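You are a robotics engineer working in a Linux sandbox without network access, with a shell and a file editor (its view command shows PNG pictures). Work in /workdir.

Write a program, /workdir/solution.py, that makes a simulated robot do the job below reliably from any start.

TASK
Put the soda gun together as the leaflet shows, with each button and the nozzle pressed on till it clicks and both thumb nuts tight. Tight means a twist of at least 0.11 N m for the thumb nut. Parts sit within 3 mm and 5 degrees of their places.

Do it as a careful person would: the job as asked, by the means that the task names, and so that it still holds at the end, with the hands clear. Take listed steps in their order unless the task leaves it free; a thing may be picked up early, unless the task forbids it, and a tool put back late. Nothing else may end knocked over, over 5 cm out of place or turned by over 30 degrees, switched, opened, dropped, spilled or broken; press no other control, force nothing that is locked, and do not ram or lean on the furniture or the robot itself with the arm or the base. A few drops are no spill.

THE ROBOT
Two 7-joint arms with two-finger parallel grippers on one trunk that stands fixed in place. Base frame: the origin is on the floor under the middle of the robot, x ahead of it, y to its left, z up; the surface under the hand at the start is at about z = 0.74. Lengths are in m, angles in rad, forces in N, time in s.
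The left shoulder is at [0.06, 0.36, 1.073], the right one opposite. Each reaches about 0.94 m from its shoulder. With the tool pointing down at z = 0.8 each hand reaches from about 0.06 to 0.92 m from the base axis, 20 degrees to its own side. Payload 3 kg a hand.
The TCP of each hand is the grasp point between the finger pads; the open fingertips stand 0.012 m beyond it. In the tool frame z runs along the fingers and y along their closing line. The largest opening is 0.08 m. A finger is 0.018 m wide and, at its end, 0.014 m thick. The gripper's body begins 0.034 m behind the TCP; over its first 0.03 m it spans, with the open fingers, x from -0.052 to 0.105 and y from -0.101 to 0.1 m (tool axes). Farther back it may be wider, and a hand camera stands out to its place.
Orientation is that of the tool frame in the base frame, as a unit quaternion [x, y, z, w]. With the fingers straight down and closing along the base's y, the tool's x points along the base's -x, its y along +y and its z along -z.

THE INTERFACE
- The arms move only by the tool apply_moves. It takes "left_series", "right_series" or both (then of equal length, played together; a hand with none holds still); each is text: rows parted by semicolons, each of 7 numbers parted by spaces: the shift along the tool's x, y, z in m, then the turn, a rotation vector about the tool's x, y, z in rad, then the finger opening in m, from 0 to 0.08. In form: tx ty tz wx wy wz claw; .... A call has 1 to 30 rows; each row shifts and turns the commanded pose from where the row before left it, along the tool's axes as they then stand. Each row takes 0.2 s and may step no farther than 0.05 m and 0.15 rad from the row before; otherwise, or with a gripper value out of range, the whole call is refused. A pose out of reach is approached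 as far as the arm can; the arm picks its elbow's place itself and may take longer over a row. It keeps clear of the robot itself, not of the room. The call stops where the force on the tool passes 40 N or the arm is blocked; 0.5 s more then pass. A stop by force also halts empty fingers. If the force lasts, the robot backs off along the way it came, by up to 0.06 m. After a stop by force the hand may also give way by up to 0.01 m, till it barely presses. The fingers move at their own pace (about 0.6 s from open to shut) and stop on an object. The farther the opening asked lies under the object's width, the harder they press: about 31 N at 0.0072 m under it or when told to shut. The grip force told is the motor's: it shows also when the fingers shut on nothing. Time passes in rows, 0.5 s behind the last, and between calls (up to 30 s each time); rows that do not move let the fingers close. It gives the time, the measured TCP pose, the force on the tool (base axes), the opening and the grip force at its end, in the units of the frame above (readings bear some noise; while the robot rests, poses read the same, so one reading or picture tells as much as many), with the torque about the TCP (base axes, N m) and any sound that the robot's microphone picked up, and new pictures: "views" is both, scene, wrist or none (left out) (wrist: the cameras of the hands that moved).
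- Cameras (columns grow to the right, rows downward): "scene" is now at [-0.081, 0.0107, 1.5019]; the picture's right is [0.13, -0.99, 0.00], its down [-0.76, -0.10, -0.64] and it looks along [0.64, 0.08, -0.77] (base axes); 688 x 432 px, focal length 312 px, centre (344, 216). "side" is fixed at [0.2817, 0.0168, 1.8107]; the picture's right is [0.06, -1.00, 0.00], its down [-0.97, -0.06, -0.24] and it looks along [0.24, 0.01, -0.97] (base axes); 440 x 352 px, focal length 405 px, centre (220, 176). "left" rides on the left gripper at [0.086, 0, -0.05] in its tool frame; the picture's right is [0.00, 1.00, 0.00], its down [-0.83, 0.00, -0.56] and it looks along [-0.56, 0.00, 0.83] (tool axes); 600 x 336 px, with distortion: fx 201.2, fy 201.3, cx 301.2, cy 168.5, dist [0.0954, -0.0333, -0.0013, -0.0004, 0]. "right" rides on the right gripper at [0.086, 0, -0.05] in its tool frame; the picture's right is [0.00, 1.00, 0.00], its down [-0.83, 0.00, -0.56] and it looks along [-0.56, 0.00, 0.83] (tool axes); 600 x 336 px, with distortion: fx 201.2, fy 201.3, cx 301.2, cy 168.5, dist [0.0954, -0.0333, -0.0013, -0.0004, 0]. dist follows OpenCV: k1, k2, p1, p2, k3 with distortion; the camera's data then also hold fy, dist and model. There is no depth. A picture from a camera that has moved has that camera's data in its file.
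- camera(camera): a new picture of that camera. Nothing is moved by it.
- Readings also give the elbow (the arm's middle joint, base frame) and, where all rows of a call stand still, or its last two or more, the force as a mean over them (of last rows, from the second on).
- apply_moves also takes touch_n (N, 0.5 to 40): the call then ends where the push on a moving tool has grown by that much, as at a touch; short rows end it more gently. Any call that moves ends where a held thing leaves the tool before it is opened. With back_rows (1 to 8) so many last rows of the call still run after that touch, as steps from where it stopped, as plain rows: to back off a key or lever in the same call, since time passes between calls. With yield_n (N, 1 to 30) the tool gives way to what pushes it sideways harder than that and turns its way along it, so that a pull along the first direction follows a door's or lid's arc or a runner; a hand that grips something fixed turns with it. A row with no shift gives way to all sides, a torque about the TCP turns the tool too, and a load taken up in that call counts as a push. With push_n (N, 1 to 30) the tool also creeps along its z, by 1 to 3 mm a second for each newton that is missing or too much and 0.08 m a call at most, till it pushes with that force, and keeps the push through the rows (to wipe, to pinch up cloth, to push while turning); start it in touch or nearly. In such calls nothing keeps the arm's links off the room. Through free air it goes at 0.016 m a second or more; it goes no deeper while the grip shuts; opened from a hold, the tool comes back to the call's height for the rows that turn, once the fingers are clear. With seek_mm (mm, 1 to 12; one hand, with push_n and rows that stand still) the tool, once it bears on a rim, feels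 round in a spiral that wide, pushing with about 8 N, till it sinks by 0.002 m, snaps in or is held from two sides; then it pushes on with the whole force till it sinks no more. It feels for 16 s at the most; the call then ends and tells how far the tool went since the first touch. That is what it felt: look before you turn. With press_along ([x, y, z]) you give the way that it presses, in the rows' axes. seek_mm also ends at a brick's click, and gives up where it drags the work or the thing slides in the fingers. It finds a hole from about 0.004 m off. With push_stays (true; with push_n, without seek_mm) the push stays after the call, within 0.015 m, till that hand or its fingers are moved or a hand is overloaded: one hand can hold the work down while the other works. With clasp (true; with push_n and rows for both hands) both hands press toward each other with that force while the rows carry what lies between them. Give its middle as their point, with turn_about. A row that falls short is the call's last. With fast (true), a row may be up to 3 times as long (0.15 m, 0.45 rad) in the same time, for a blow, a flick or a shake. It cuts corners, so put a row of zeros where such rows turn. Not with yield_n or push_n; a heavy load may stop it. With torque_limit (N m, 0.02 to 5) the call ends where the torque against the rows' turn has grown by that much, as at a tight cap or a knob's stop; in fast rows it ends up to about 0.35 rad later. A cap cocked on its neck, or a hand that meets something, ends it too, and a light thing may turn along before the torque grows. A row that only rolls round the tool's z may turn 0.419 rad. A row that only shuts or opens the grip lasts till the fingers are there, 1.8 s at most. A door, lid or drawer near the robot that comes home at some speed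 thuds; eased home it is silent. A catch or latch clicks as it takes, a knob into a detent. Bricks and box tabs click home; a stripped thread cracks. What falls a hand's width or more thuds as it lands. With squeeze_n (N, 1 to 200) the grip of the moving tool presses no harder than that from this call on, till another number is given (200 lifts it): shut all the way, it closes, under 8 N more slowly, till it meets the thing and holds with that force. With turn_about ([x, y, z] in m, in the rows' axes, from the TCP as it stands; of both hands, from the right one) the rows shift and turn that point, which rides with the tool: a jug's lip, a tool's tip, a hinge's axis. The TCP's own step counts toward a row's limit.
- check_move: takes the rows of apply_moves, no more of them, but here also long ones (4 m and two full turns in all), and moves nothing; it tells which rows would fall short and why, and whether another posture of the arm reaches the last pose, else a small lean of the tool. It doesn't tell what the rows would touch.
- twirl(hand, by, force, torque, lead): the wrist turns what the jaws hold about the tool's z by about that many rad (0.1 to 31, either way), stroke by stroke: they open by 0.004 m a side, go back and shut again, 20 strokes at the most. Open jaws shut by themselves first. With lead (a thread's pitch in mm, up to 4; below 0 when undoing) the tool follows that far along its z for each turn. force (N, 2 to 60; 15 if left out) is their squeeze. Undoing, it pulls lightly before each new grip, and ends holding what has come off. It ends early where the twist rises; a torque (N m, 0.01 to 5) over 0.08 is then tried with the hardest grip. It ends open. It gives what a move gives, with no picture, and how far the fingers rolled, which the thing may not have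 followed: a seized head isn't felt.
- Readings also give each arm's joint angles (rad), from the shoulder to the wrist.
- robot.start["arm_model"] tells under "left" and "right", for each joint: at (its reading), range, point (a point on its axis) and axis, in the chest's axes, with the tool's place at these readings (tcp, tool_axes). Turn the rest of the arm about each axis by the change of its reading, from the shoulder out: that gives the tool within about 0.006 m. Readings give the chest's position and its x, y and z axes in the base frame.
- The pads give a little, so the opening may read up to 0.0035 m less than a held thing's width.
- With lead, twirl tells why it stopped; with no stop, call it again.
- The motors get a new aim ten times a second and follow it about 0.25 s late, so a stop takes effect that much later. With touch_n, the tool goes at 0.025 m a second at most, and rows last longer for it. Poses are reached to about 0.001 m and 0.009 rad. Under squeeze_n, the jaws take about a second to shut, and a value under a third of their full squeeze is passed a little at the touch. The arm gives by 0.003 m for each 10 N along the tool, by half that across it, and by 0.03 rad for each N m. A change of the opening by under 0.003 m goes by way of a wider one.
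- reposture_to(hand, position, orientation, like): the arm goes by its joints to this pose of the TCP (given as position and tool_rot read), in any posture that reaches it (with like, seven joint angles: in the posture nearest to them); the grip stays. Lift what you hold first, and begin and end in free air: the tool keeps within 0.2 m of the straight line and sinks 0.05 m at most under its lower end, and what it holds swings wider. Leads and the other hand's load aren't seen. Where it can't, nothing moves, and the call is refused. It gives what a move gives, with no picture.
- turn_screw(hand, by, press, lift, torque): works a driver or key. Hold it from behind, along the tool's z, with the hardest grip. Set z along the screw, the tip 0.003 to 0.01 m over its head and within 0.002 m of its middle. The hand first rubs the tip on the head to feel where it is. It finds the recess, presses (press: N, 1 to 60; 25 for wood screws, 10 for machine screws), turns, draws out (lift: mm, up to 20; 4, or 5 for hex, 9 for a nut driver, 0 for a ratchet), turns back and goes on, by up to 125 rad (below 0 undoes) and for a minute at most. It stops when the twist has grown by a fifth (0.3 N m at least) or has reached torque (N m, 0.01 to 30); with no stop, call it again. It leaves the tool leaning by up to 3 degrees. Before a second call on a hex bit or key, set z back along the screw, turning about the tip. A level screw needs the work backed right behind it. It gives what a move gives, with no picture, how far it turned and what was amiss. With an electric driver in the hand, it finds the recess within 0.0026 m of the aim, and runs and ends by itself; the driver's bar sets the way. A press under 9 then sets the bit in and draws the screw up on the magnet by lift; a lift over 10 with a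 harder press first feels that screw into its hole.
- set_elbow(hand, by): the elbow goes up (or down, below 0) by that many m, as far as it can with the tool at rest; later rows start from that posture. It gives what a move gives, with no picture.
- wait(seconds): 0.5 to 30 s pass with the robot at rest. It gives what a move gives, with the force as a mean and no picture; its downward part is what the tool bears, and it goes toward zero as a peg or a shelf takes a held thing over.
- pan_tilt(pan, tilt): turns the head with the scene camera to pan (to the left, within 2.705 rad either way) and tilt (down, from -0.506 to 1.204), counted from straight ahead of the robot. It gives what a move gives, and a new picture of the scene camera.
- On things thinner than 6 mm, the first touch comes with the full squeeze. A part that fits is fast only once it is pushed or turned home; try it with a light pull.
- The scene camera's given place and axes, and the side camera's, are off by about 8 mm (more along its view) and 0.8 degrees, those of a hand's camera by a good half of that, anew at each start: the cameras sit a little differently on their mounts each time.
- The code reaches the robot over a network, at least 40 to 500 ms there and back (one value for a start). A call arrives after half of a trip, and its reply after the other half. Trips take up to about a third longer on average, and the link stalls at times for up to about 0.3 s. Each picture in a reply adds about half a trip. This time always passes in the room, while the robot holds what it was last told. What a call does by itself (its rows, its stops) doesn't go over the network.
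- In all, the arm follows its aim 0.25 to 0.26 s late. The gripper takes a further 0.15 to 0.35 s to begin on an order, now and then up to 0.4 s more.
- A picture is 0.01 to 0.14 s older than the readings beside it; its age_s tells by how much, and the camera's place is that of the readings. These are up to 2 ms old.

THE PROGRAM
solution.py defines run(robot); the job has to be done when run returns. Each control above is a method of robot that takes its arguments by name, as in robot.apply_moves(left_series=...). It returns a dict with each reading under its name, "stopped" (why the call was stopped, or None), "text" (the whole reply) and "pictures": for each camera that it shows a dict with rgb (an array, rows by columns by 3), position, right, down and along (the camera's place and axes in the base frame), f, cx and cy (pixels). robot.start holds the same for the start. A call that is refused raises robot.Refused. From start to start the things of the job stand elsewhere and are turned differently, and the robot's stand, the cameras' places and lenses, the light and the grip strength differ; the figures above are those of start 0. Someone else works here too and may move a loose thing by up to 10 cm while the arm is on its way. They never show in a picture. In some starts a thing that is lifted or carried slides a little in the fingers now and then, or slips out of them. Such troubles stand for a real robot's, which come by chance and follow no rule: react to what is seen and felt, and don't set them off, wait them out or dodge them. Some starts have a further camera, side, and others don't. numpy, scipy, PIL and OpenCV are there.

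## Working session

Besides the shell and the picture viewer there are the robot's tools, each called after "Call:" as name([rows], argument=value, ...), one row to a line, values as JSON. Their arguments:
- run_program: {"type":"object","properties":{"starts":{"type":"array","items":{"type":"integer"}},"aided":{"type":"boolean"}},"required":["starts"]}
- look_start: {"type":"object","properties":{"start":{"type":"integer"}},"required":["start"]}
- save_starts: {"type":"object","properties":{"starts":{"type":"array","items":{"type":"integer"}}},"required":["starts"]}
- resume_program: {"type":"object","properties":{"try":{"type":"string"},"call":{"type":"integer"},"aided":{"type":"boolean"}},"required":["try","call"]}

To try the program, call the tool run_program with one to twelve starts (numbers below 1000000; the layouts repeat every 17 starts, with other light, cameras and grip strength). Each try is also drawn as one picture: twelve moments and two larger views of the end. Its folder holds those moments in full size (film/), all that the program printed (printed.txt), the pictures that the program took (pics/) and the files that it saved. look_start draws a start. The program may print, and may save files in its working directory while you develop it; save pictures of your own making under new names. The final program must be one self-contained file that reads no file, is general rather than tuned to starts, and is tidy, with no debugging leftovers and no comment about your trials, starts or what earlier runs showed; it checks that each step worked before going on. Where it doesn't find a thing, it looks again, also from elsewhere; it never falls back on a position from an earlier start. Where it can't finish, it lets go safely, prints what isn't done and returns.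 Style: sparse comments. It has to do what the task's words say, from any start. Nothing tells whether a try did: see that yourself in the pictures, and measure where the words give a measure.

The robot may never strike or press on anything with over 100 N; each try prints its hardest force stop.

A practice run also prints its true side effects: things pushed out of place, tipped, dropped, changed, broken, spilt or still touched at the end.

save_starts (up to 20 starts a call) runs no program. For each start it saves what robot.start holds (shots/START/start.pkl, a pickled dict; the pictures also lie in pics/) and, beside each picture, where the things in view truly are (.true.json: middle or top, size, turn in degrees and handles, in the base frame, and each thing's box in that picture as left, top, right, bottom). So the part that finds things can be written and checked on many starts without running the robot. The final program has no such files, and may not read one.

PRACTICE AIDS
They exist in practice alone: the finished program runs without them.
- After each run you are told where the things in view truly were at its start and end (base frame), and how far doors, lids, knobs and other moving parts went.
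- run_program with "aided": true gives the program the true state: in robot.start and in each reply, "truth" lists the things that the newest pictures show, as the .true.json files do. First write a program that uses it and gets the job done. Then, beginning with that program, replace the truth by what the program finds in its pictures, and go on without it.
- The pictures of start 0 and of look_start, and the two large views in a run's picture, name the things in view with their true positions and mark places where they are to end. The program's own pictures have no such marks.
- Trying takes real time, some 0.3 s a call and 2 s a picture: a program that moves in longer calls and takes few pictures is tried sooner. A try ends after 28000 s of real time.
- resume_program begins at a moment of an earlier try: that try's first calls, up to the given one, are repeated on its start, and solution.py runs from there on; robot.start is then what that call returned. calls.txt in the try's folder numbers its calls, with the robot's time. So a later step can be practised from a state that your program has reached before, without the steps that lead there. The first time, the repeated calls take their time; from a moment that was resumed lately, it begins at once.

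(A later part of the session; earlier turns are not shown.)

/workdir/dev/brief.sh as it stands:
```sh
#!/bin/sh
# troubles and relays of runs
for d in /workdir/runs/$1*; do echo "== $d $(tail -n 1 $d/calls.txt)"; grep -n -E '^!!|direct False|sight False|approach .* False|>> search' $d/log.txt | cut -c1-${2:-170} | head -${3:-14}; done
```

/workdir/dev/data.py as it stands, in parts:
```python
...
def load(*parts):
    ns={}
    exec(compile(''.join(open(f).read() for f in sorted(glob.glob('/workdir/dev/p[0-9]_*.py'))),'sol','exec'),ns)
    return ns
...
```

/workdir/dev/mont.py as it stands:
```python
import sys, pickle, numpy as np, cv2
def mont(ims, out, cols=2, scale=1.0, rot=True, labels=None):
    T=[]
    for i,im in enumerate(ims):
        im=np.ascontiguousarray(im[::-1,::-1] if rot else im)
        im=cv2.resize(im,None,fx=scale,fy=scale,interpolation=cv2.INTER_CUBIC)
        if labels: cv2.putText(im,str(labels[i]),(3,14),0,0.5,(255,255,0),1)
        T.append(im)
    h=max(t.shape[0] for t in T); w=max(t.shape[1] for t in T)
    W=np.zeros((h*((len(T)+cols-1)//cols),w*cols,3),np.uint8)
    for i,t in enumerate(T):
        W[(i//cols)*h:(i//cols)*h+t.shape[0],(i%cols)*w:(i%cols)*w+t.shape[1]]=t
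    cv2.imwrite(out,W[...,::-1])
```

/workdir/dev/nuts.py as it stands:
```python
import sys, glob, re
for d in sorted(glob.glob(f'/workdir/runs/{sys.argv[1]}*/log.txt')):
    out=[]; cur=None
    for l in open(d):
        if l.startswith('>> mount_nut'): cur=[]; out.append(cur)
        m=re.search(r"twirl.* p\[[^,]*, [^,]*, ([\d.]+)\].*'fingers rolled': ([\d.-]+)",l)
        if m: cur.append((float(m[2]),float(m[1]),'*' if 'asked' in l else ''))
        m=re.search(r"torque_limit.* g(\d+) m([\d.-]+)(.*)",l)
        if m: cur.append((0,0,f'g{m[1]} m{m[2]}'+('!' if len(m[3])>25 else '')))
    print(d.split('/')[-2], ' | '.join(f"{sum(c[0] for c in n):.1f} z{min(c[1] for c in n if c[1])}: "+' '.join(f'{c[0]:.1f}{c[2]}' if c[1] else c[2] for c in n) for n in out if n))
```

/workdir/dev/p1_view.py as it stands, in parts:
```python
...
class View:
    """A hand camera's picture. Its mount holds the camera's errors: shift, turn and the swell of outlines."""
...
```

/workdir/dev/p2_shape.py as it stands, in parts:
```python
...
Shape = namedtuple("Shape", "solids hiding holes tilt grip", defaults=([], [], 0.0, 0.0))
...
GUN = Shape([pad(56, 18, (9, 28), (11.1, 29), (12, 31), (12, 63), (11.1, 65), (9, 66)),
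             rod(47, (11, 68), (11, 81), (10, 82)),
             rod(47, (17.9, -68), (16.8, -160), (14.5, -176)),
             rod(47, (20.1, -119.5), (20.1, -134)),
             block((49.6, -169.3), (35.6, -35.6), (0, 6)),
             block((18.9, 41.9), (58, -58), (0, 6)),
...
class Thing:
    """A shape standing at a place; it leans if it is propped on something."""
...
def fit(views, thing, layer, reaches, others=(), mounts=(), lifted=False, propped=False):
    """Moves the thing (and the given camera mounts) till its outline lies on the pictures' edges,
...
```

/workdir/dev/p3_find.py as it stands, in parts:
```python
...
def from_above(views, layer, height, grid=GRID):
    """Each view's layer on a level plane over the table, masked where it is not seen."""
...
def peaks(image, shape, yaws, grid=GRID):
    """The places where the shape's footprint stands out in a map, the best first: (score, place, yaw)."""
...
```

Call:
run_program(starts=[85,86,87,88,89,90,91,92,93,94,95,96])

```text
start 85: the program ran to its end; ended at 1249 s after 448 calls; force stops 0; side effects: none; picture: runs/030_start85/film.png
truly, at the start (base frame, m): button plate middle [0.462, -0.129, 0.744], turned 44.0 degrees; red button middle [0.605, 0.223, 0.748], turned -165.0 degrees; green button middle [0.584, 0.318, 0.748], turned -169.0 degrees; blue button middle [0.399, 0.192, 0.748], turned -44.0 degrees; yellow button middle [0.61, 0.161, 0.748], turned 143.0 degrees; white button middle [0.568, -0.019, 0.748], turned -17.0 degrees; orange button middle [0.761, 0.128, 0.748], turned 58.0 degrees; thumb nut middle [0.504, 0.139, 0.75], turned 176.0 degrees; thumb nut middle [0.598, -0.077, 0.75], turned 75.0 degrees; nozzle middle [0.683, 0.234, 0.765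], turned -167.0 degrees; yellow dasher middle [0.573, 0.493, 0.776], turned 90.0 degrees; nozzle rest middle [0.686, 0.225, 0.747], turned -70.0 degrees; dust cap middle [0.658, 0.505, 0.75], turned 90.0 degrees; red dasher middle [0.573, 0.551, 0.776], turned 90.0 degrees; dust cap middle [0.718, 0.505, 0.75], turned 90.0 degrees; dust cap middle [0.658, 0.565, 0.75], turned 90.0 degrees
truly, at the end (base frame, m): button plate middle [0.683, 0.019, 0.81], turned 90.0 degrees; red button middle [0.696, 0.046, 0.816], turned 179.0 degrees; green button middle [0.696, 0.02, 0.816], turned 171.0 degrees; blue button middle [0.696, -0.006, 0.816], turned -46.0 degrees; yellow button middle [0.67, 0.046, 0.816], turned 103.0 degrees; white button middle [0.67, 0.02, 0.816], turned -3.0 degrees; orange button middle [0.67, -0.006, 0.816], turned 18.0 degrees; thumb nut middle [0.683, 0.075, 0.825], turned 116.0 degrees; thumb nut middle [0.683, -0.035, 0.825], turned 56.0 degrees; nozzle middle [0.683, 0.115, 0.787], turned 0.0 degrees; yellow dasher middle [0.573, 0.493, 0.776], turned 90.0 degrees
white: the left arm was stopped: stopped in row 6 (left hand): the held thing left the tool; the commanded pose is now the measured one
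white: the fingers did not close on it as they should
nozzle: the left arm was stopped: stopped in row 4 (left hand): the held thing left the tool; the commanded pose is now the measured one
The soda gun is assembled.
gun [682.7, 20.0] 90.04 cpu 39

start 86: the program ran to its end; ended at 98 s after 51 calls; force stops 0; side effects: none; picture: runs/030_start86/film.png
truly, at the start (base frame, m): button plate middle [0.523, -0.072, 0.744], turned -104.0 degrees; red button middle [0.812, 0.089, 0.748], turned -119.0 degrees; green button middle [0.773, -0.012, 0.748], turned 149.0 degrees; blue button middle [0.743, 0.054, 0.748], turned -155.0 degrees; yellow button middle [0.642, -0.214, 0.748], turned 104.0 degrees; white button middle [0.627, 0.223, 0.748], turned -12.0 degrees; orange button middle [0.834, 0.174, 0.748], turned -106.0 degrees; thumb nut middle [0.699, -0.001, 0.75], turned 116.0 degrees; thumb nut middle [0.629, -0.16, 0.75], turned 161.0 degrees; nozzle middle [0.715, 0.156, 0.765], turned -168.0 degrees; yellow dasher middle [0.623, 0.343, 0.776], turned 90.0 degrees; nozzle rest middle [0.718, 0.148, 0.747], turned -70.0 degrees; red dasher middle [0.623, 0.401, 0.776], turned 90.0 degrees; dust cap middle [0.708, 0.355, 0.75], turned 90.0 degrees; drying block middle [0.623, 0.43, 0.75], turned -90.0 degrees; purple dasher middle [0.623, 0.459, 0.776], turned 90.0 degrees
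truly, at the end (base frame, m): button plate middle [0.523, -0.072, 0.744], turned -104.0 degrees; red button middle [0.812, 0.089, 0.748], turned -119.0 degrees; green button middle [0.773, -0.012, 0.748], turned 149.0 degrees; blue button middle [0.743, 0.054, 0.748], turned -155.0 degrees; yellow button middle [0.642, -0.214, 0.748], turned 104.0 degrees; white button middle [0.627, 0.223, 0.748], turned -12.0 degrees; orange button middle [0.834, 0.174, 0.748], turned -106.0 degrees; thumb nut middle [0.699, -0.001, 0.75], turned 116.0 degrees; thumb nut middle [0.629, -0.16, 0.75], turned 161.0 degrees; nozzle middle [0.715, 0.156, 0.765], turned -168.0 degrees; red dasher middle [0.623, 0.401, 0.776], turned 90.0 degrees; yellow dasher middle [0.623, 0.343, 0.776], turned 90.0 degrees
Stopped: the gun can't be measured
Not done: red, green, blue, yellow, white, orange, plate, front nut, rear nut, nozzle
gun [733.3, -225.3] 270.06 cpu 8

start 87: the program ran to its end; ended at 943 s after 303 calls; force stops 0; side effects: none; picture: runs/030_start87/film.png
truly, at the start (base frame, m): button plate middle [0.696, -0.252, 0.744], turned -37.0 degrees; red button middle [0.491, 0.177, 0.748], turned 142.0 degrees; green button middle [0.77, 0.117, 0.748], turned 55.0 degrees; blue button middle [0.555, 0.14, 0.748], turned -62.0 degrees; yellow button middle [0.583, 0.256, 0.748], turned 28.0 degrees; white button middle [0.586, 0.363, 0.748], turned -154.0 degrees; orange button middle [0.528, -0.001, 0.748], turned -70.0 degrees; thumb nut middle [0.614, 0.036, 0.75], turned -108.0 degrees; thumb nut middle [0.691, 0.159, 0.75], turned -23.0 degrees; nozzle middle [0.723, 0.255, 0.765], turned -177.0 degrees; nozzle rest middle [0.724, 0.246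, 0.747], turned -79.0 degrees; yellow dasher middle [0.623, 0.493, 0.776], turned 90.0 degrees; leaflet middle [0.91, 0.117, 0.873], turned -93.0 degrees; dust cap middle [0.708, 0.505, 0.75], turned 90.0 degrees; red dasher middle [0.623, 0.551, 0.776], turned 90.0 degrees; dust cap middle [0.768, 0.505, 0.75], turned 90.0 degrees
truly, at the end (base frame, m): button plate middle [0.733, 0.02, 0.81], turned -90.0 degrees; red button middle [0.746, 0.046, 0.816], turned 134.0 degrees; green button middle [0.746, 0.02, 0.816], turned -102.0 degrees; blue button middle [0.746, -0.006, 0.816], turned -70.0 degrees; yellow button middle [0.72, 0.046, 0.816], turned 10.0 degrees; white button middle [0.72, 0.02, 0.816], turned -150.0 degrees; orange button middle [0.72, -0.006, 0.816], turned -75.0 degrees; thumb nut middle [0.733, -0.035, 0.825], turned -140.0 degrees; thumb nut middle [0.733, 0.075, 0.825], turned -30.0 degrees; nozzle middle [0.733, 0.115, 0.787], turned -18.0 degrees
The soda gun is assembled.
gun [732.8, 20.8] 90.02 cpu 28

start 88: the program ran to its end; ended at 938 s after 314 calls; force stops 0; side effects: none; picture: runs/030_start88/film.png
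truly, at the start (base frame, m): button plate middle [0.577, -0.021, 0.744], turned -23.0 degrees; red button middle [0.847, 0.22, 0.748], turned 34.0 degrees; green button middle [0.576, 0.141, 0.748], turned -96.0 degrees; blue button middle [0.692, 0.071, 0.748], turned 176.0 degrees; yellow button middle [0.669, 0.286, 0.748], turned -98.0 degrees; white button middle [0.853, 0.344, 0.748], turned -116.0 degrees; orange button middle [0.733, 0.154, 0.748], turned -53.0 degrees; thumb nut middle [0.683, 0.155, 0.75], turned -160.0 degrees; thumb nut middle [0.615, -0.303, 0.75], turned 64.0 degrees; nozzle middle [0.761, 0.242, 0.765], turned -164.0 degrees; yellow dasher middle [0.673, 0.493, 0.776], turned 90.0 degrees; red dasher middle [0.673, 0.551, 0.776], turned 90.0 degrees; nozzle rest middle [0.765, 0.234, 0.747], turned -67.0 degrees; dust cap middle [0.758, 0.505, 0.75], turned 90.0 degrees; drying block middle [0.673, 0.58, 0.75], turned -90.0 degrees; purple dasher middle [0.673, 0.609, 0.776], turned 90.0 degrees
truly, at the end (base frame, m): button plate middle [0.783, 0.02, 0.81], turned -90.0 degrees; red button middle [0.796, 0.046, 0.816], turned 12.0 degrees; green button middle [0.796, 0.02, 0.816], turned -103.0 degrees; blue button middle [0.796, -0.006, 0.816], turned 169.0 degrees; yellow button middle [0.77, 0.046, 0.816], turned -114.0 degrees; white button middle [0.77, 0.02, 0.816], turned -144.0 degrees; orange button middle [0.77, -0.006, 0.816], turned -92.0 degrees; thumb nut middle [0.783, 0.075, 0.825], turned 111.0 degrees; thumb nut middle [0.783, -0.035, 0.825], turned 59.0 degrees; nozzle middle [0.783, 0.115, 0.787], turned 1.0 degrees
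The soda gun is assembled.
gun [783.1, 21.0] 90.0 cpu 31

start 89: the program ran to its end; ended at 1097 s after 367 calls; force stops 0; side effects: none; picture: runs/030_start89/film.png
truly, at the start (base frame, m): button plate middle [0.515, -0.119, 0.744], turned -29.0 degrees; red button middle [0.761, 0.051, 0.748], turned -114.0 degrees; green button middle [0.599, 0.057, 0.748], turned -120.0 degrees; blue button middle [0.561, 0.116, 0.748], turned -44.0 degrees; yellow button middle [0.756, 0.288, 0.748], turned 141.0 degrees; white button middle [0.505, 0.126, 0.748], turned 86.0 degrees; orange button middle [0.625, -0.025, 0.748], turned 1.0 degrees; thumb nut middle [0.625, -0.15, 0.75], turned -94.0 degrees; thumb nut middle [0.66, -0.111, 0.75], turned -1.0 degrees; nozzle middle [0.776, 0.211, 0.765], turned 176.0 degrees; yellow dasher middle [0.623, 0.393, 0.776], turned 90.0 degrees; red dasher middle [0.623, 0.451, 0.776], turned 90.0 degrees; dust cap middle [0.708, 0.405, 0.75], turned 90.0 degrees; nozzle rest middle [0.776, 0.202, 0.747], turned -86.0 degrees; drying block middle [0.623, 0.48, 0.75], turned -90.0 degrees; purple dasher middle [0.623, 0.509, 0.776], turned 90.0 degrees
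truly, at the end (base frame, m): button plate middle [0.733, -0.08, 0.81], turned 89.0 degrees; red button middle [0.746, -0.054, 0.816], turned -81.0 degrees; green button middle [0.746, -0.08, 0.816], turned -144.0 degrees; blue button middle [0.746, -0.106, 0.816], turned -55.0 degrees; yellow button middle [0.72, -0.054, 0.816], turned 132.0 degrees; white button middle [0.72, -0.08, 0.816], turned 81.0 degrees; orange button middle [0.72, -0.106, 0.816], turned 50.0 degrees; thumb nut middle [0.733, -0.135, 0.825], turned -111.0 degrees; thumb nut middle [0.733, -0.025, 0.825], turned 0.0 degrees; nozzle middle [0.733, 0.016, 0.787], turned -18.0 degrees; yellow dasher middle [0.623, 0.393, 0.776], turned 90.0 degrees; red dasher middle [0.623, 0.451, 0.776], turned 90.0 degrees
The soda gun is assembled.
gun [733.7, -80.0] 89.98 cpu 37

start 90: the program ran to its end; ended at 947 s after 307 calls; force stops 0; side effects: none; picture: runs/030_start90/film.png
truly, at the start (base frame, m): button plate middle [0.44, -0.093, 0.744], turned 71.0 degrees; red button middle [0.566, 0.122, 0.748], turned -32.0 degrees; green button middle [0.509, 0.256, 0.748], turned -45.0 degrees; blue button middle [0.615, 0.167, 0.748], turned 178.0 degrees; yellow button middle [0.635, 0.272, 0.748], turned -157.0 degrees; white button middle [0.752, 0.137, 0.748], turned 8.0 degrees; orange button middle [0.598, -0.019, 0.748], turned -114.0 degrees; thumb nut middle [0.815, 0.185, 0.75], turned 139.0 degrees; thumb nut middle [0.724, -0.21, 0.75], turned 109.0 degrees; nozzle middle [0.768, 0.3, 0.765], turned 168.0 degrees; yellow dasher middle [0.573, 0.493, 0.776], turned 90.0 degrees; nozzle rest middle [0.767, 0.291, 0.747], turned -94.0 degrees; dust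 cap middle [0.658, 0.505, 0.75], turned 90.0 degrees; red dasher middle [0.573, 0.551, 0.776], turned 90.0 degrees; dust cap middle [0.718, 0.505, 0.75], turned 90.0 degrees; drying block middle [0.573, 0.58, 0.75], turned -90.0 degrees
truly, at the end (base frame, m): button plate middle [0.684, 0.021, 0.81], turned 90.0 degrees; red button middle [0.696, 0.046, 0.816], turned -72.0 degrees; green button middle [0.696, 0.02, 0.816], turned -60.0 degrees; blue button middle [0.696, -0.006, 0.816], turned 169.0 degrees; yellow button middle [0.67, 0.046, 0.816], turned -176.0 degrees; white button middle [0.67, 0.02, 0.816], turned -35.0 degrees; orange button middle [0.67, -0.006, 0.816], turned -125.0 degrees; thumb nut middle [0.683, 0.075, 0.825], turned 102.0 degrees; thumb nut middle [0.683, -0.035, 0.825], turned 128.0 degrees; nozzle middle [0.683, 0.115, 0.787], turned -1.0 degrees; yellow dasher middle [0.573, 0.493, 0.776], turned 90.0 degrees
orange: the fingers did not close on it as they should
The soda gun is assembled.
gun [683.6, 19.6] 89.95 cpu 30

start 91: the program ran to its end; ended at 949 s after 352 calls; force stops 0; side effects: none; picture: runs/030_start91/film.png
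truly, at the start (base frame, m): button plate middle [0.453, -0.31, 0.744], turned -70.0 degrees; red button middle [0.357, 0.183, 0.748], turned -78.0 degrees; green button middle [0.708, 0.17, 0.748], turned -11.0 degrees; blue button middle [0.448, 0.105, 0.748], turned -133.0 degrees; yellow button middle [0.534, 0.097, 0.748], turned -24.0 degrees; white button middle [0.503, 0.197, 0.748], turned 42.0 degrees; orange button middle [0.721, 0.005, 0.748], turned -81.0 degrees; thumb nut middle [0.42, -0.186, 0.75], turned -70.0 degrees; thumb nut middle [0.349, 0.006, 0.75], turned -18.0 degrees; nozzle middle [0.639, 0.111, 0.765], turned 141.0 degrees; nozzle rest middle [0.635, 0.103, 0.747], turned -121.0 degrees; dust cap middle [0.668, 0.455, 0.75], turned 90.0 degrees; yellow dasher middle [0.523, 0.443, 0.776], turned 90.0 degrees; dust cap middle [0.608, 0.455, 0.75], turned 90.0 degrees; leaflet middle [0.88, -0.01, 0.873], turned -91.0 degrees; red dasher middle [0.523, 0.501, 0.776], turned 90.0 degrees
truly, at the end (base frame, m): button plate middle [0.633, -0.03, 0.81], turned -90.0 degrees; red button middle [0.646, -0.004, 0.816], turned -85.0 degrees; green button middle [0.646, -0.03, 0.816], turned -46.0 degrees; blue button middle [0.646, -0.056, 0.816], turned -124.0 degrees; yellow button middle [0.62, -0.004, 0.816], turned -28.0 degrees; white button middle [0.62, -0.03, 0.816], turned 34.0 degrees; orange button middle [0.62, -0.056, 0.816], turned 18.0 degrees; thumb nut middle [0.633, -0.085, 0.825], turned -121.0 degrees; thumb nut middle [0.633, 0.025, 0.825], turned -26.0 degrees; nozzle middle [0.633, 0.065, 0.787], turned -166.0 degrees; yellow dasher middle [0.523, 0.443, 0.776], turned 90.0 degrees; red dasher middle [0.523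, 0.501, 0.776], turned 90.0 degrees; purple dasher middle [0.523, 0.559, 0.776], turned 90.0 degrees; drying block middle [0.523, 0.53, 0.75], turned -90.0 degrees
The soda gun is assembled.
gun [633.5, -30.4] 90.03 cpu 31

start 92: the program ran to its end; ended at 1149 s after 373 calls; force stops 0; side effects: none; picture: runs/030_start92/film.png
truly, at the start (base frame, m): button plate middle [0.595, -0.396, 0.744], turned -1.0 degrees; red button middle [0.604, -0.233, 0.748], turned -172.0 degrees; green button middle [0.714, 0.044, 0.748], turned -16.0 degrees; blue button middle [0.603, -0.017, 0.748], turned -21.0 degrees; yellow button middle [0.727, 0.003, 0.748], turned -170.0 degrees; white button middle [0.794, -0.041, 0.748], turned 1.0 degrees; orange button middle [0.612, 0.044, 0.748], turned 52.0 degrees; thumb nut middle [0.585, -0.141, 0.75], turned -106.0 degrees; thumb nut middle [0.56, -0.263, 0.75], turned 58.0 degrees; nozzle middle [0.637, 0.157, 0.765], turned -149.0 degrees; nozzle rest middle [0.642, 0.15, 0.747], turned -51.0 degrees; yellow dasher middle [0.573, 0.343, 0.776], turned 90.0 degrees
truly, at the end (base frame, m): button plate middle [0.684, -0.129, 0.81], turned 90.0 degrees; red button middle [0.696, -0.104, 0.816], turned -152.0 degrees; green button middle [0.696, -0.13, 0.816], turned -91.0 degrees; blue button middle [0.696, -0.156, 0.816], turned -71.0 degrees; yellow button middle [0.67, -0.104, 0.816], turned -148.0 degrees; white button middle [0.67, -0.13, 0.816], turned -123.0 degrees; orange button middle [0.67, -0.156, 0.816], turned 27.0 degrees; thumb nut middle [0.683, -0.075, 0.825], turned -116.0 degrees; thumb nut middle [0.683, -0.185, 0.825], turned 15.0 degrees; nozzle middle [0.683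, -0.035, 0.787], turned -16.0 degrees; red dasher middle [0.573, 0.401, 0.776], turned 90.0 degrees; yellow dasher middle [0.573, 0.343, 0.776], turned 90.0 degrees; purple dasher middle [0.573, 0.459, 0.776], turned 90.0 degrees; drying block middle [0.573, 0.43, 0.75], turned -90.0 degrees; green dasher middle [0.573, 0.517, 0.776], turned 90.0 degrees
red: the right arm was stopped: stopped in row 1 (right hand): the held thing left the tool; the commanded pose is now the measured one
rear nut: the right arm was stopped: stopped in row 1 (right hand): the held thing left the tool; the commanded pose is now the measured one
The soda gun is assembled.
gun [682.2, -129.9] 90.03 cpu 43

start 93: the program ran to its end; ended at 1146 s after 402 calls; force stops 0; side effects: none; picture: runs/030_start93/film.png
truly, at the start (base frame, m): button plate middle [0.561, -0.222, 0.744], turned 126.0 degrees; red button middle [0.678, 0.044, 0.748], turned 122.0 degrees; green button middle [0.459, 0.004, 0.748], turned -177.0 degrees; blue button middle [0.418, 0.092, 0.748], turned 63.0 degrees; yellow button middle [0.411, 0.005, 0.748], turned -11.0 degrees; white button middle [0.551, -0.006, 0.748], turned 54.0 degrees; orange button middle [0.532, 0.202, 0.748], turned 87.0 degrees; thumb nut middle [0.646, 0.003, 0.75], turned 99.0 degrees; thumb nut middle [0.539, -0.094, 0.75], turned 24.0 degrees; nozzle middle [0.611, 0.149, 0.765], turned -163.0 degrees; nozzle rest middle [0.615, 0.141, 0.747], turned -66.0 degrees; yellow dasher middle [0.573, 0.393, 0.776], turned 90.0 degrees; red dasher middle [0.573, 0.451, 0.776], turned 90.0 degrees; dust cap middle [0.658, 0.405, 0.75], turned 90.0 degrees; dust cap middle [0.718, 0.405, 0.75], turned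 90.0 degrees; drying block middle [0.573, 0.48, 0.75], turned -90.0 degrees
truly, at the end (base frame, m): button plate middle [0.682, -0.081, 0.81], turned -90.0 degrees; red button middle [0.696, -0.054, 0.816], turned 124.0 degrees; green button middle [0.696, -0.08, 0.816], turned -160.0 degrees; blue button middle [0.696, -0.106, 0.816], turned 70.0 degrees; yellow button middle [0.67, -0.054, 0.816], turned -29.0 degrees; white button middle [0.67, -0.08, 0.816], turned 105.0 degrees; orange button middle [0.67, -0.106, 0.816], turned 74.0 degrees; thumb nut middle [0.683, -0.025, 0.825], turned 10.0 degrees; thumb nut middle [0.683, -0.135, 0.825], turned -29.0 degrees; nozzle middle [0.683, 0.015, 0.787], turned -176.0 degrees; yellow dasher middle [0.573, 0.393, 0.776], turned 90.0 degrees; red dasher middle [0.573, 0.451, 0.776], turned 90.0 degrees; purple dasher middle [0.573, 0.509, 0.776], turned 90.0 degrees; drying block middle [0.573, 0.48, 0.75], turned -90.0 degrees
white: the right arm was stopped: stopped in row 8 (right hand): the held thing left the tool; the commanded pose is now the measured one
front nut: the right arm was stopped: stopped in row 1 (right hand): the held thing left the tool; the commanded pose is now the measured one
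The soda gun is assembled.
gun [682.7, -80.0] 89.93 cpu 48

start 94: the program ran to its end; ended at 959 s after 353 calls; force stops 0; side effects: none; picture: runs/030_start94/film.png
truly, at the start (base frame, m): button plate middle [0.439, -0.29, 0.744], turned -123.0 degrees; red button middle [0.596, -0.006, 0.748], turned 113.0 degrees; green button middle [0.588, -0.09, 0.748], turned -98.0 degrees; blue button middle [0.785, -0.042, 0.748], turned 135.0 degrees; yellow button middle [0.616, 0.041, 0.748], turned 130.0 degrees; white button middle [0.664, -0.18, 0.748], turned -124.0 degrees; orange button middle [0.445, -0.049, 0.748], turned -73.0 degrees; thumb nut middle [0.708, -0.375, 0.75], turned -97.0 degrees; thumb nut middle [0.626, -0.136, 0.75], turned -159.0 degrees; nozzle middle [0.683, 0.111, 0.765], turned 177.0 degrees; nozzle rest middle [0.683, 0.102, 0.747], turned -85.0 degrees
truly, at the end (base frame, m): button plate middle [0.734, -0.13, 0.81], turned -90.0 degrees; red button middle [0.746, -0.104, 0.816], turned 118.0 degrees; green button middle [0.746, -0.13, 0.816], turned -36.0 degrees; blue button middle [0.746, -0.156, 0.816], turned 177.0 degrees; yellow button middle [0.72, -0.104, 0.816], turned 122.0 degrees; white button middle [0.72, -0.13, 0.816], turned -87.0 degrees; orange button middle [0.72, -0.156, 0.816], turned -30.0 degrees; thumb nut middle [0.733, -0.185, 0.825], turned 168.0 degrees; thumb nut middle [0.733, -0.075, 0.825], turned -179.0 degrees; nozzle middle [0.733, -0.035, 0.787], turned -14.0 degrees; red dasher middle [0.623, 0.401, 0.776], turned 90.0 degrees
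The soda gun is assembled.
gun [732.5, -129.9] 90.05 cpu 34

start 95: the program ran to its end; ended at 1165 s after 374 calls; force stops 0; side effects: none; picture: runs/030_start95/film.png
truly, at the start (base frame, m): button plate middle [0.398, -0.276, 0.744], turned 138.0 degrees; red button middle [0.549, 0.039, 0.748], turned 34.0 degrees; green button middle [0.457, 0.008, 0.748], turned -59.0 degrees; blue button middle [0.454, 0.1, 0.748], turned 81.0 degrees; yellow button middle [0.762, 0.125, 0.748], turned 130.0 degrees; white button middle [0.352, 0.21, 0.748], turned -21.0 degrees; orange button middle [0.592, 0.372, 0.748], turned 100.0 degrees; thumb nut middle [0.537, -0.151, 0.75], turned -38.0 degrees; thumb nut middle [0.563, 0.125, 0.75], turned 54.0 degrees; nozzle middle [0.667, 0.228, 0.765], turned 147.0 degrees; yellow dasher middle [0.523, 0.443, 0.776], turned 90.0 degrees; nozzle rest middle [0.663, 0.22, 0.747], turned -115.0 degrees; red dasher middle [0.523, 0.501, 0.776], turned 90.0 degrees; dust cap middle [0.608, 0.455, 0.75], turned 90.0 degrees; leaflet middle [0.811, -0.147, 0.873], turned -91.0 degrees; dust cap middle [0.668, 0.455, 0.75], turned 90.0 degrees
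truly, at the end (base frame, m): button plate middle [0.633, -0.03, 0.81], turned 90.0 degrees; red button middle [0.646, -0.004, 0.816], turned 34.0 degrees; green button middle [0.646, -0.03, 0.816], turned -71.0 degrees; blue button middle [0.646, -0.056, 0.816], turned 93.0 degrees; yellow button middle [0.62, -0.004, 0.816], turned 124.0 degrees; white button middle [0.62, -0.03, 0.816], turned -36.0 degrees; orange button middle [0.62, -0.056, 0.816], turned 57.0 degrees; thumb nut middle [0.633, -0.085, 0.825], turned -32.0 degrees; thumb nut middle [0.633, 0.025, 0.825], turned 4.0 degrees; nozzle middle [0.633, 0.065, 0.787], turned -90.0 degrees; yellow dasher middle [0.523, 0.443, 0.776], turned 90.0 degrees; red dasher middle [0.523, 0.501, 0.776], turned 90.0 degrees; purple dasher middle [0.523, 0.559, 0.776], turned 90.0 degrees; drying block middle [0.523, 0.53, 0.75], turned -90.0 degrees
front nut: the left arm was stopped: stopped in row 5 (left hand): the held thing left the tool; the commanded pose is now the measured one
The soda gun is assembled.
gun [632.5, -29.9] 89.91 cpu 42

start 96: the program ran to its end; ended at 1131 s after 418 calls; force stops 0; side effects: none; picture: runs/030_start96/film.png
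truly, at the start (base frame, m): button plate middle [0.57, -0.108, 0.744], turned -73.0 degrees; red button middle [0.676, 0.319, 0.748], turned -38.0 degrees; green button middle [0.756, 0.203, 0.748], turned 144.0 degrees; blue button middle [0.738, 0.261, 0.748], turned 78.0 degrees; yellow button middle [0.804, 0.298, 0.748], turned -141.0 degrees; white button middle [0.518, 0.224, 0.748], turned 136.0 degrees; orange button middle [0.498, 0.387, 0.748], turned 121.0 degrees; thumb nut middle [0.802, 0.103, 0.75], turned 130.0 degrees; thumb nut middle [0.67, -0.1, 0.75], turned 150.0 degrees; nozzle middle [0.737, 0.143, 0.765], turned 135.0 degrees; yellow dasher middle [0.623, 0.493, 0.776], turned 90.0 degrees; red dasher middle [0.623, 0.551, 0.776], turned 90.0 degrees; dust cap middle [0.708, 0.505, 0.75], turned 90.0 degrees; drying block middle [0.623, 0.58, 0.75], turned -90.0 degrees; purple dasher middle [0.623, 0.609, 0.776], turned 90.0 degrees; dust cap middle [0.768, 0.505, 0.75], turned 90.0 degrees
truly, at the end (base frame, m): button plate middle [0.733, 0.02, 0.81], turned -90.0 degrees; red button middle [0.746, 0.046, 0.816], turned -60.0 degrees; green button middle [0.746, 0.02, 0.816], turned -170.0 degrees; blue button middle [0.746, -0.006, 0.816], turned 64.0 degrees; yellow button middle [0.72, 0.046, 0.816], turned -163.0 degrees; white button middle [0.72, 0.02, 0.816], turned 110.0 degrees; orange button middle [0.72, -0.006, 0.816], turned 29.0 degrees; thumb nut middle [0.733, 0.075, 0.825], turned 179.0 degrees; thumb nut middle [0.733, -0.035, 0.825], turned 143.0 degrees; nozzle middle [0.733, 0.115, 0.787], turned 179.0 degrees
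white: the left arm was stopped: stopped in row 12 (left hand): the held thing left the tool; the commanded pose is now the measured one
orange: the left arm was stopped: stopped in row 14 (left hand): the held thing left the tool; the commanded pose is now the measured one
The soda gun is assembled.
gun [732.1, 19.9] 89.99 cpu 41
```

```bash
cd /workdir/dev; python3 nuts.py 030 | cut -c1-230; sh brief.sh 030 150 10; cat t26.py
cat > t42.py <<'E'
"""find_gun candidates in all runs"""
from data import *
S=load(); globals().update(S)
for d in sys.argv[1:]:
  for f in sorted(glob.glob(f'/workdir/runs/{d}*/views.pkl')):
    D=pickle.load(open(f,'rb'))
    m={s:np.zeros(7) for s in ('left','right')}
    vs=[View(e['pic'],e['width'],m[e['side']]) for e in D['views'][:8]]
    maps = from_above(vs, "grey", 0.047)
    image = maps.min(0).filled(0) * (maps.count(0) > 2)
    line=f.split('/')[-2]
    for score, place, yaw in peaks(image, Shape(GUN.solids[:4]), np.radians(np.arange(0, 360, 5)))[:4]:
        gun = Thing(GUN, place, yaw)
        sh=fit(vs, gun, "grey", (10, 8, 6, 4, 3, 2.5))
        line+=f" | {score:.2f}*{sh:.2f} ({gun.p[0]*1000:.0f},{gun.p[1]*1000:.0f}) {np.degrees(gun.yaw):.0f}"
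    print(line,flush=True)
E
python3 t42.py 030
```

```text
030_start85 38.5 z98.1: 13.0 13.0 12.4* 0.0* g32 m0.05 | 39.4 z96.9: 13.0 13.0 13.0 0.0* 0.4* g32 m0.01
030_start86 
030_start87 38.0 z97.9: 13.0 13.0 11.9* 0.0* g28 m0.13 | 38.2 z97.8: 13.0 13.0 12.2* 0.0* g29 m0.07
030_start88 38.4 z98.7: 13.0 13.0 12.4* 0.0* g22 m-0.01 | 38.2 z98.6: 13.0 13.0 0.0 11.9* 0.3* g22 m0.05
030_start89 38.3 z98.0: 13.0 13.0 12.3* 0.0* g26 m0.14 | 37.7 z97.4: 13.0 9.7* 12.8* 2.2* 0.0* g26 m0.09
030_start90 37.4 z100.1: 13.0 13.0 11.4* 0.0* g22 m0.11 | 38.0 z97.1: 13.0 12.6* 12.1* 0.4* g22 m0.12
030_start91 37.4 z99.3: 13.0 13.0 11.2* 0.2* g30 m0.05 | 37.9 z97.3: 13.0 13.0 11.9* 0.0* g30 m0.17
030_start92 38.3 z97.5: 13.0 13.0 12.3* 0.0* g32 m0.07 | 38.3 z97.4: 13.0 13.0 12.3* 0.0* g32 m0.14
030_start93 38.1 z97.7: 13.0 13.0 12.1* 0.0* g22 m0.12 | 38.6 z97.5: 13.0 13.0 12.5* 0.0* g23 m0.14
030_start94 38.0 z97.6: 13.0 13.0 12.0* 0.0* g31 m0.23 | 37.7 z97.0: 13.0 13.0 11.6* 0.0* g31 m0.25
030_start95 38.5 z99.1: 13.0 13.0 12.5* 0.0* g22 m0.09 | 37.4 z97.7: 13.0 13.0 11.4* 0.0* g22 m0.14
030_start96 38.7 z98.5: 13.0 13.0 12.3* 0.4* g27 m0.07 | 37.2 z96.6: 13.0 13.0 11.1* 0.1* g27 m0.16
== /workdir/runs/030_start85 448 1248.4 s reposture_to
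200:!! mount_button the left arm was stopped: stopped in row 6 (left hand): the held thing left the tool; the commanded pose is now the measured one
202:>> search white
249:!! grasp the fingers did not close on it as they should
500:!! mount_nozzle the left arm was stopped: stopped in row 4 (left hand): the held thing left the tool; the commanded pose is now the measured one
502:>> search nozzle
== /workdir/runs/030_start86 51 97.5 s reposture_to
51:!! learn the gun can't be measured
== /workdir/runs/030_start87 303 942.6 s reposture_to
== /workdir/runs/030_start88 314 937.9 s apply_moves
65:<< approach red False
== /workdir/runs/030_start89 367 1097.4 s apply_moves
119:<< plan_for blue cost 0.04 left (0.0, 0.0165, 0.0, 0.0, 0.0) take [561.4, 116.1, 16.5] 5.44 put [598.0, 224.0, 16.5] 5.76 direct False
135:<< approach blue False
137:<< plan_for blue cost 0.04 left (0.0, 0.0165, 0.0, 0.0, 0.0) take [561.6, 115.7, 16.5] 5.57 put [598.0, 224.0, 16.5] 5.76 direct False
257:<< approach orange False
330:<< plan_for front nut cost 0.37 right (0.0, 0.0207, 0.3, 0.0, 0.0) take [659.1, -110.8, 20.7] -0.02 put [565.0, -1.1, 20.7] 7.16 direct False
== /workdir/runs/030_start90 307 947.1 s apply_moves
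209:!! grasp the fingers did not close on it as they should
== /workdir/runs/030_start91 352 948.7 s reposture_to
== /workdir/runs/030_start92 373 1148.4 s reposture_to
78:!! mount_button the right arm was stopped: stopped in row 1 (right hand): the held thing left the tool; the commanded pose is now the measured one
80:>> search red
377:!! mount_nut the right arm was stopped: stopped in row 1 (right hand): the held thing left the tool; the commanded pose is now the measured one
379:>> search rear nut
== /workdir/runs/030_start93 402 1145.9 s apply_moves
208:!! mount_button the right arm was stopped: stopped in row 8 (right hand): the held thing left the tool; the commanded pose is now the measured one
210:>> search white
329:<< plan_for front nut cost 0.54 right (0.0, 0.0211, -0.4, 0.0, 0.0) take [644.8, 4.5, 21.1] 2.27 put [440.3, 1.9, 21.1] 7.68 direct False
377:!! mount_nut the right arm was stopped: stopped in row 1 (right hand): the held thing left the tool; the commanded pose is now the measured one
379:>> search front nut
== /workdir/runs/030_start94 353 959.3 s reposture_to
238:<< approach orange False
== /workdir/runs/030_start95 374 1165.0 s reposture_to
312:!! mount_nut the left arm was stopped: stopped in row 5 (left hand): the held thing left the tool; the commanded pose is now the measured one
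314:>> search front nut
346:<< plan_for front nut cost 0.55 left (-0.0, 0.0168, 0.5, 0.0, -1.35) take [565.5, 131.3, 16.8] 4.73 put [445.6, -2.9, 16.8] 4.01 direct False
== /workdir/runs/030_start96 418 1130.7 s apply_moves
207:!! mount_button the left arm was stopped: stopped in row 12 (left hand): the held thing left the tool; the commanded pose is now the measured one
209:>> search white
281:!! mount_button the left arm was stopped: stopped in row 14 (left hand): the held thing left the tool; the commanded pose is now the measured one
283:>> search orange
307:<< plan_for orange cost 0.47 left (0.0, 0.0167, -0.85, 0.0, 1.35) take [597.7, 241.4, 16.7] -0.08 put [556.0, 84.4, 16.7] 4.71 direct False
import sys, time, resource, pickle, glob, types
import numpy as np
print('numpy',rss())
ns={}
exec(compile(''.join(open(f).read() for f in sorted(glob.glob('/workdir/dev/p[0-9]_*.py'))),'sol','exec'),ns)
print('imports',rss())
D=pickle.load(open(f'/workdir/runs/{sys.argv[1]}/views.pkl','rb'))['views'][:16]
print('loaded',rss())
job=ns['Job'](types.SimpleNamespace(start={}))
M={a.side:a.mount for a in job.arms}
mk=lambda es:[ns['View'](e['pic'],e['width'],M[e['side']]) for e in es]
job.survey=lambda *a: mk(D[:8]); job.circle_gun=lambda: mk(D[8:16])
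for n in ('find_gun','map_leaflets','find_part','map_strangers'):
    def w(n=n,f=ns[n]):
        def g(*a,**k):
            t=time.process_time(); r=f(*a,**k); print(n,rss(),round(time.process_time()-t,2)); return r
        return g
    if len(sys.argv)>2: ns[n]=w()
t=time.process_time(); job.learn(); print('learn',rss(),round(time.process_time()-t,1))
print((job.gun.p*1000).round(2),np.degrees(job.gun.yaw).round(2),{n:(p.p[:2]*1000).round(1).tolist() for n,p in job.loose.items()}, job.clutter.sum())
t=time.process_time(); job.plan_for('red',False); print('plan',rss(),round(time.process_time()-t,1))
030_start85 | 0.61*0.47 (679,20) 90 | 0.52*0.19 (253,-315) 268 | 0.51*0.27 (249,-206) 97 | 0.50*0.24 (242,-380) 279
030_start86 | 0.49*0.25 (735,-135) 89 | 0.41*0.32 (736,-229) 269 | 0.41*0.35 (736,-223) 269 | 0.41*0.29 (724,-191) 257
030_start87 | 0.60*0.62 (740,21) 90 | 0.44*0.22 (836,-7) 270 | 0.43*0.22 (828,28) 84 | 0.42*0.26 (836,-22) 271
030_start88 | 0.58*0.46 (780,17) 90 | 0.40*0.31 (774,-47) 257 | 0.38*0.21 (308,-420) -4 | 0.32*0.23 (325,-179) 100
030_start89 | 0.62*0.68 (732,-86) 90 | 0.41*0.31 (907,-103) 301 | 0.41*0.42 (732,-176) 270 | 0.39*0.22 (260,-412) -21
030_start90 | 0.66*0.46 (679,21) 90 | 0.45*0.34 (678,-27) 260 | 0.45*0.22 (255,-210) 96 | 0.44*0.38 (680,-74) 270
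030_start91 | 0.53*0.53 (638,-31) 90 | 0.49*0.38 (637,-127) 269 | 0.46*0.27 (801,-43) 273 | 0.45*0.28 (801,-38) 273
030_start92 | 0.60*0.72 (683,-135) 90 | 0.59*0.72 (683,-135) 90 | 0.54*0.21 (256,-215) 95 | 0.54*0.27 (247,-382) 274
030_start93 | 0.57*0.43 (683,-85) 90 | 0.50*0.11 (246,-380) 266 | 0.48*0.19 (246,-340) 265 | 0.46*0.33 (674,-177) 260
030_start94 | 0.63*0.71 (734,-136) 90 | 0.41*0.19 (263,-414) -18 | 0.39*0.28 (920,-169) 303 | 0.39*0.21 (285,-382) 271
030_start95 | 0.65*0.44 (631,-32) 90 | 0.49*0.28 (630,-91) 267 | 0.49*0.27 (633,-127) 269 | 0.36*0.36 (727,-191) 86
030_start96 | 0.49*0.40 (741,19) 90 | 0.44*0.35 (745,-71) 272 | 0.44*0.28 (728,-44) 258 | 0.36*0.26 (897,-110) 294
```

```bash
cd /workdir; grep -h -i -o "'heard': '[^']*'" runs/030*/log.txt | sort | uniq -c; grep -B7 -A3 torque_limit runs/030_start88/log.txt | cut -c1-260; sed -n 236,262p runs/030_start85/log.txt | cut -c1-200; sed -n 194,222p runs/030_start90/log.txt | cut -c1-200
```

```text
     77 'heard': 'snap'
      4 'heard': 'thud'
#243 t464 l apply 2 {'touch_n': 5} p[783.7, 74.7, 102.0] F[0.7, -0.4, -0.6] w20.8 g22 m-0.02 j0.2 e0.27  w 2 (left hand): the force on the tool changed by as much as was asked
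#244 t515 l twirl 1 {'by': 13, 'force': 15, 'torque': 0.125, 'lead': 0.8} p[783.1, 75.0, 100.0] F[0.0, -0.6, 0.3] w33.8 g0 m-0.02 j0.2 e0.26 {'fingers rolled': 13.003, 'strokes': 6} 
#245 t567 l twirl 1 {'by': 13, 'force': 15, 'torque': 0.125, 'lead': 0.8} p[783.1, 75.9, 98.7] F[0.0, 0.0, 0.3] w33.8 g0 m0.01 j0.2 e0.26 {'fingers rolled': 13.003, 'strokes': 6} 
#246 t568 l apply 2  p[783.0, 75.8, 100.6] F[-0.1, 0.1, 0.2] w38.2 g0 m0.03 j0.2 e0.26  
#247 t629 l twirl 1 {'by': 13, 'force': 15, 'torque': 0.125, 'lead': 0.8} p[783.1, 75.0, 100.0] F[0.0, 0.4, 0.3] w34.2 g0 m-0.02 j0.1 e0.26 {'fingers rolled': 12.392, 'strokes': 7} the twist at the wrist rose to the torque asked for
#248 t641 l twirl 1 {'by': 13, 'force': 15, 'torque': 0.125, 'lead': 0.8} p[783.2, 74.9, 100.0] F[0.0, -0.4, -0.2] w33.8 g0 m0.01 j0.1 e0.26 {'fingers rolled': 0.035, 'strokes': 2} the twist at the wrist rose to the torque asked for
#249 t643 l apply 3 {'squeeze_n': 200} p[783.2, 74.8, 100.0] F[0.8, -0.9, -0.2] w21.0 g22 m0.03 j0.1 e0.26  
#250 t649 l apply 25 {'torque_limit': 0.4} p[782.9, 75.1, 99.9] F[3.6, -1.5, -0.1] w21.0 g22 m-0.01 j0.2 e0.26  
#251 t650 l apply 3  p[782.0, 75.2, 99.8] F[-0.2, 0.0, -0.5] w38.0 g0 m0.0 j0.2 e0.26  
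#252 t652 l apply 3  p[783.3, 75.1, 139.8] F[0.0, 0.0, 0.0] w38.0 g0 m0.02 j0.2 e0.27  
>> plan_for rear nut
--
#277 t746 r twirl 1 {'by': 13, 'force': 15, 'torque': 0.125, 'lead': 0.8} p[782.5, -35.0, 100.0] F[-0.2, 0.5, -0.4] w33.2 g0 m0.03 j0.1 e-0.24 {'fingers rolled': 13.003, 'strokes': 6} 
#278 t798 r twirl 1 {'by': 13, 'force': 15, 'torque': 0.125, 'lead': 0.8} p[783.6, -35.0, 100.0] F[-0.3, 0.5, 0.5] w34.1 g0 m0.02 j0.0 e-0.23 {'fingers rolled': 13.003, 'strokes': 6} 
#279 t800 r twirl 1 {'by': 13, 'force': 15, 'torque': 0.125, 'lead': 0.8} p[783.6, -35.0, 100.1] F[1.0, 0.0, 0.2] w21.1 g13 m-0.06 j0.0 e-0.23 {'fingers rolled': 0.0, 'strokes': 0} the grip shut on nothing
#280 t856 r twirl 1 {'by': 13, 'force': 15, 'torque': 0.125, 'lead': 0.8} p[782.7, -35.2, 98.6] F[0.1, 0.1, 0.9] w32.9 g0 m-0.01 j0.2 e-0.25 {'fingers rolled': 11.886, 'strokes': 6} the twist at the wrist rose to the torque asked for
#281 t857 r apply 2  p[783.1, -35.3, 99.7] F[-0.2, -0.5, 0.2] w38.2 g0 m0.0 j0.2 e-0.25  
#282 t870 r twirl 1 {'by': 13, 'force': 15, 'torque': 0.125, 'lead': 0.8} p[783.1, -35.1, 99.6] F[-0.6, -0.2, 0.2] w34.2 g0 m0.01 j0.2 e-0.24 {'fingers rolled': 0.314, 'strokes': 2} the twist at the wrist rose to the torque asked for
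#283 t872 r apply 3 {'squeeze_n': 200} p[783.1, -35.0, 99.6] F[0.4, 0.1, -0.7] w20.7 g22 m0.0 j0.2 e-0.24  
#284 t878 r apply 25 {'torque_limit': 0.4} p[782.7, -35.5, 99.5] F[-0.5, -1.3, 0.4] w20.7 g22 m0.05 j0.2 e-0.24  
#285 t880 r apply 3  p[782.7, -35.5, 99.5] F[-0.3, 0.3, 0.0] w37.9 g0 m-0.02 j0.2 e-0.24  
#286 t881 r apply 3  p[783.5, -34.2, 139.8] F[-0.1, 0.1, -0.2] w37.9 g0 m0.02 j0.2 e-0.24  
>> plan_for nozzle
#186 t386 l apply 7  p[568.8, -20.8, 138.0] F[-0.3, 0.0, 0.6] w31.8 g0 m-0.03 j0.3 e0.26  
#187 t387 l apply 3  p[570.1, -19.9, 96.1] F[-0.7, 0.4, -0.7] w31.8 g0 m0.03 j0.3 e0.25  
#188 t390 l apply 3 {'touch_n': 8} p[570.1, -21.6, 46.0] F[-0.2, 0.7, -0.1] w31.8 g0 m-0.01 j0.2 e0.24  
#189 t391 l apply 2 {'touch_n': 8} p[568.4, -21.9, 46.0] F[0.4, -0.5, -1.0] w31.8 g0 m0.02 j0.2 e0.24  
#190 t392 l apply 1 {'views': 'wrist'} p[568.4, -21.8, 45.9] F[-0.4, 1.2, 0.6] w31.8 g0 m0.0 j0.2 e0.24  
<< approach white True
>> grasp white
#191 t395 l apply 2 {'touch_n': 8} p[567.1, -20.2, 17.1] F[-0.1, 0.0, 0.0] w31.8 g0 m-0.02 j0.2 e0.23  
#192 t396 l apply 2 {'touch_n': 8} p[569.2, -22.1, 16.3] F[0.4, -0.1, 0.6] w31.8 g0 m0.04 j0.2 e0.23  
#193 t397 l apply 2 {'touch_n': 8} p[569.4, -21.4, 16.2] F[-0.5, 0.0, 0.5] w31.8 g0 m-0.02 j0.2 e0.23  
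#194 t399 l apply 3 {'squeeze_n': 200} p[569.3, -21.3, 16.2] F[-0.5, -0.6, -0.7] w0.1 g25 m-0.03 j0.2 e0.23  
#195 t401 l apply 3  p[569.3, -21.3, 16.2] F[-0.1, 0.1, -0.1] w31.9 g0 m-0.02 j0.2 e0.23  
#196 t402 l apply 3  p[569.9, -21.4, 56.1] F[-0.5, 0.2, -0.7] w31.9 g0 m0.0 j0.2 e0.24  
!! grasp the fingers did not close on it as they should
>> plan_for white
<< plan_for white cost 0.20 left (0.0, 0.0165, 0.0, 0.0, 0.0) take [568.4, -20.7, 16.5] 5.97 put [669.7, 20.0, 84.0] 5.50 direct True
>> sight white
#197 t404 l apply 4  p[571.7, -21.1, 140.1] F[0.0, -0.7, -0.4] w31.9 g0 m-0.01 j0.3 e0.25  
#198 t408 l apply 14  p[683.5, -48.8, 138.8] F[-0.8, -0.1, 1.2] w31.9 g0 m-0.02 j0.2 e0.23  
#199 t409 l apply 1 {'views': 'wrist'} p[683.3, -49.1, 139.0] F[0.3, 0.4, 0.4] w31.9 g0 m0.03 j0.2 e0.23  
#200 t412 l apply 12  p[670.2, 42.0, 141.4] F[0.3, -0.6, -0.7] w31.9 g0 m-0.02 j0.3 e0.26  
#201 t413 l apply 1 {'views': 'wrist'} p[670.2, 41.9, 141.3] F[-0.6, -0.1, 0.9] w31.9 g0 m-0.06 j0.3 e0.26  
<< sight True [484.3, 33.6, 0.0] yaw 8 tilt 0
>> plan_for white
<< plan_for white cost 0.17 left (0.0, 0.0165, 0.0, 0.0, 0.0) take [484.3, 33.6, 16.5] 5.38 put [669.7, 20.0, 84.0] 5.50 direct True
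>> sight white
#202 t420 l apply 16  p[464.7, 149.4, 141.0] F[0.5, -0.2, 0.3] w31.9 g0 m0.01 j0.3 e0.32  
#149 t296 r apply 11  p[659.2, -120.5, 138.9] F[0.3, 0.0, -0.6] w31.5 g0 m-0.01 j0.4 e-0.32  
#150 t297 r apply 1 {'views': 'wrist'} p[658.8, -120.5, 139.2] F[-0.6, 0.5, -0.5] w31.5 g0 m-0.01 j0.4 e-0.32  
<< sight True [598.5, -19.3, 0.0] yaw -2 tilt 0
>> approach orange
#151 t299 r apply 7  p[598.2, -19.5, 139.5] F[0.2, -1.0, -0.8] w31.5 g0 m0.02 j0.3 e-0.27  
#152 t300 r apply 3  p[597.8, -19.1, 95.4] F[0.1, -0.2, 0.3] w31.5 g0 m0.01 j0.3 e-0.27  
#153 t303 r apply 3 {'touch_n': 8} p[597.8, -19.5, 46.1] F[-0.4, 0.6, 0.5] w31.5 g0 m0.01 j0.2 e-0.25  
#154 t304 r apply 1 {'views': 'wrist'} p[597.9, -19.5, 46.3] F[-0.4, -1.1, 0.5] w31.5 g0 m-0.01 j0.2 e-0.26  
<< approach orange True
>> grasp orange
#155 t306 r apply 2 {'touch_n': 8} p[597.4, -18.1, 16.9] F[0.3, -0.2, -0.2] w31.5 g0 m-0.02 j0.2 e-0.25  
#156 t307 r apply 2 {'touch_n': 8} p[598.6, -19.4, 16.0] F[-0.2, 0.1, -0.9] w31.5 g0 m0.0 j0.2 e-0.25  
#157 t309 r apply 3 {'squeeze_n': 200} p[598.6, -19.4, 16.0] F[0.4, -0.6, -0.4] w0.1 g17 m-0.02 j0.2 e-0.25  
#158 t311 r apply 3  p[598.6, -19.4, 15.9] F[-0.7, 0.4, -0.6] w32.1 g0 m0.01 j0.2 e-0.25  
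#159 t312 r apply 3  p[598.6, -18.2, 55.7] F[0.2, -0.2, -0.3] w32.1 g0 m-0.03 j0.2 e-0.26  
!! grasp the fingers did not close on it as they should
>> plan_for orange
<< plan_for orange cost 0.40 right (0.0, 0.0169, 0.1, 0.0, 0.0) take [598.0, -19.3, 16.9] -0.03 put [670.2, -6.7, 84.4] 7.07 direct True
>> sight orange
#160 t314 r apply 4  p[598.2, -18.8, 138.4] F[0.2, -0.4, 0.1] w32.1 g0 m0.02 j0.3 e-0.28  
#161 t317 r apply 13  p[716.4, 1.2, 138.5] F[0.6, 0.2, -0.2] w32.1 g0 m-0.01 j0.3 e-0.26  
#162 t318 r apply 1 {'views': 'wrist'} p[716.4, 1.2, 138.6] F[0.0, 0.4, 0.4] w32.1 g0 m-0.03 j0.3 e-0.26  
#163 t321 r apply 11  p[659.0, -121.1, 138.8] F[-0.4, -0.5, -1.2] w32.1 g0 m-0.01 j0.4 e-0.31  
#164 t322 r apply 1 {'views': 'wrist'} p[659.0, -121.0, 138.6] F[-0.5, -0.1, -0.4] w32.1 g0 m-0.01 j0.4 e-0.31  
<< sight True [579.9, 64.4, 0.0] yaw -6 tilt 0
>> plan_for orange
<< plan_for orange cost 0.17 left (0.0, 0.0165, 0.0, 0.0, 0.0) take [579.9, 64.4, 16.5] 5.65 put [670.5, -6.4, 84.0] 5.50 direct True
>> sight orange
#165 t324 r apply 2  p[659.0, -120.9, 169.1] F[-0.6, -0.9, 0.1] w32.1 g0 m0.0 j0.4 e-0.32  
```

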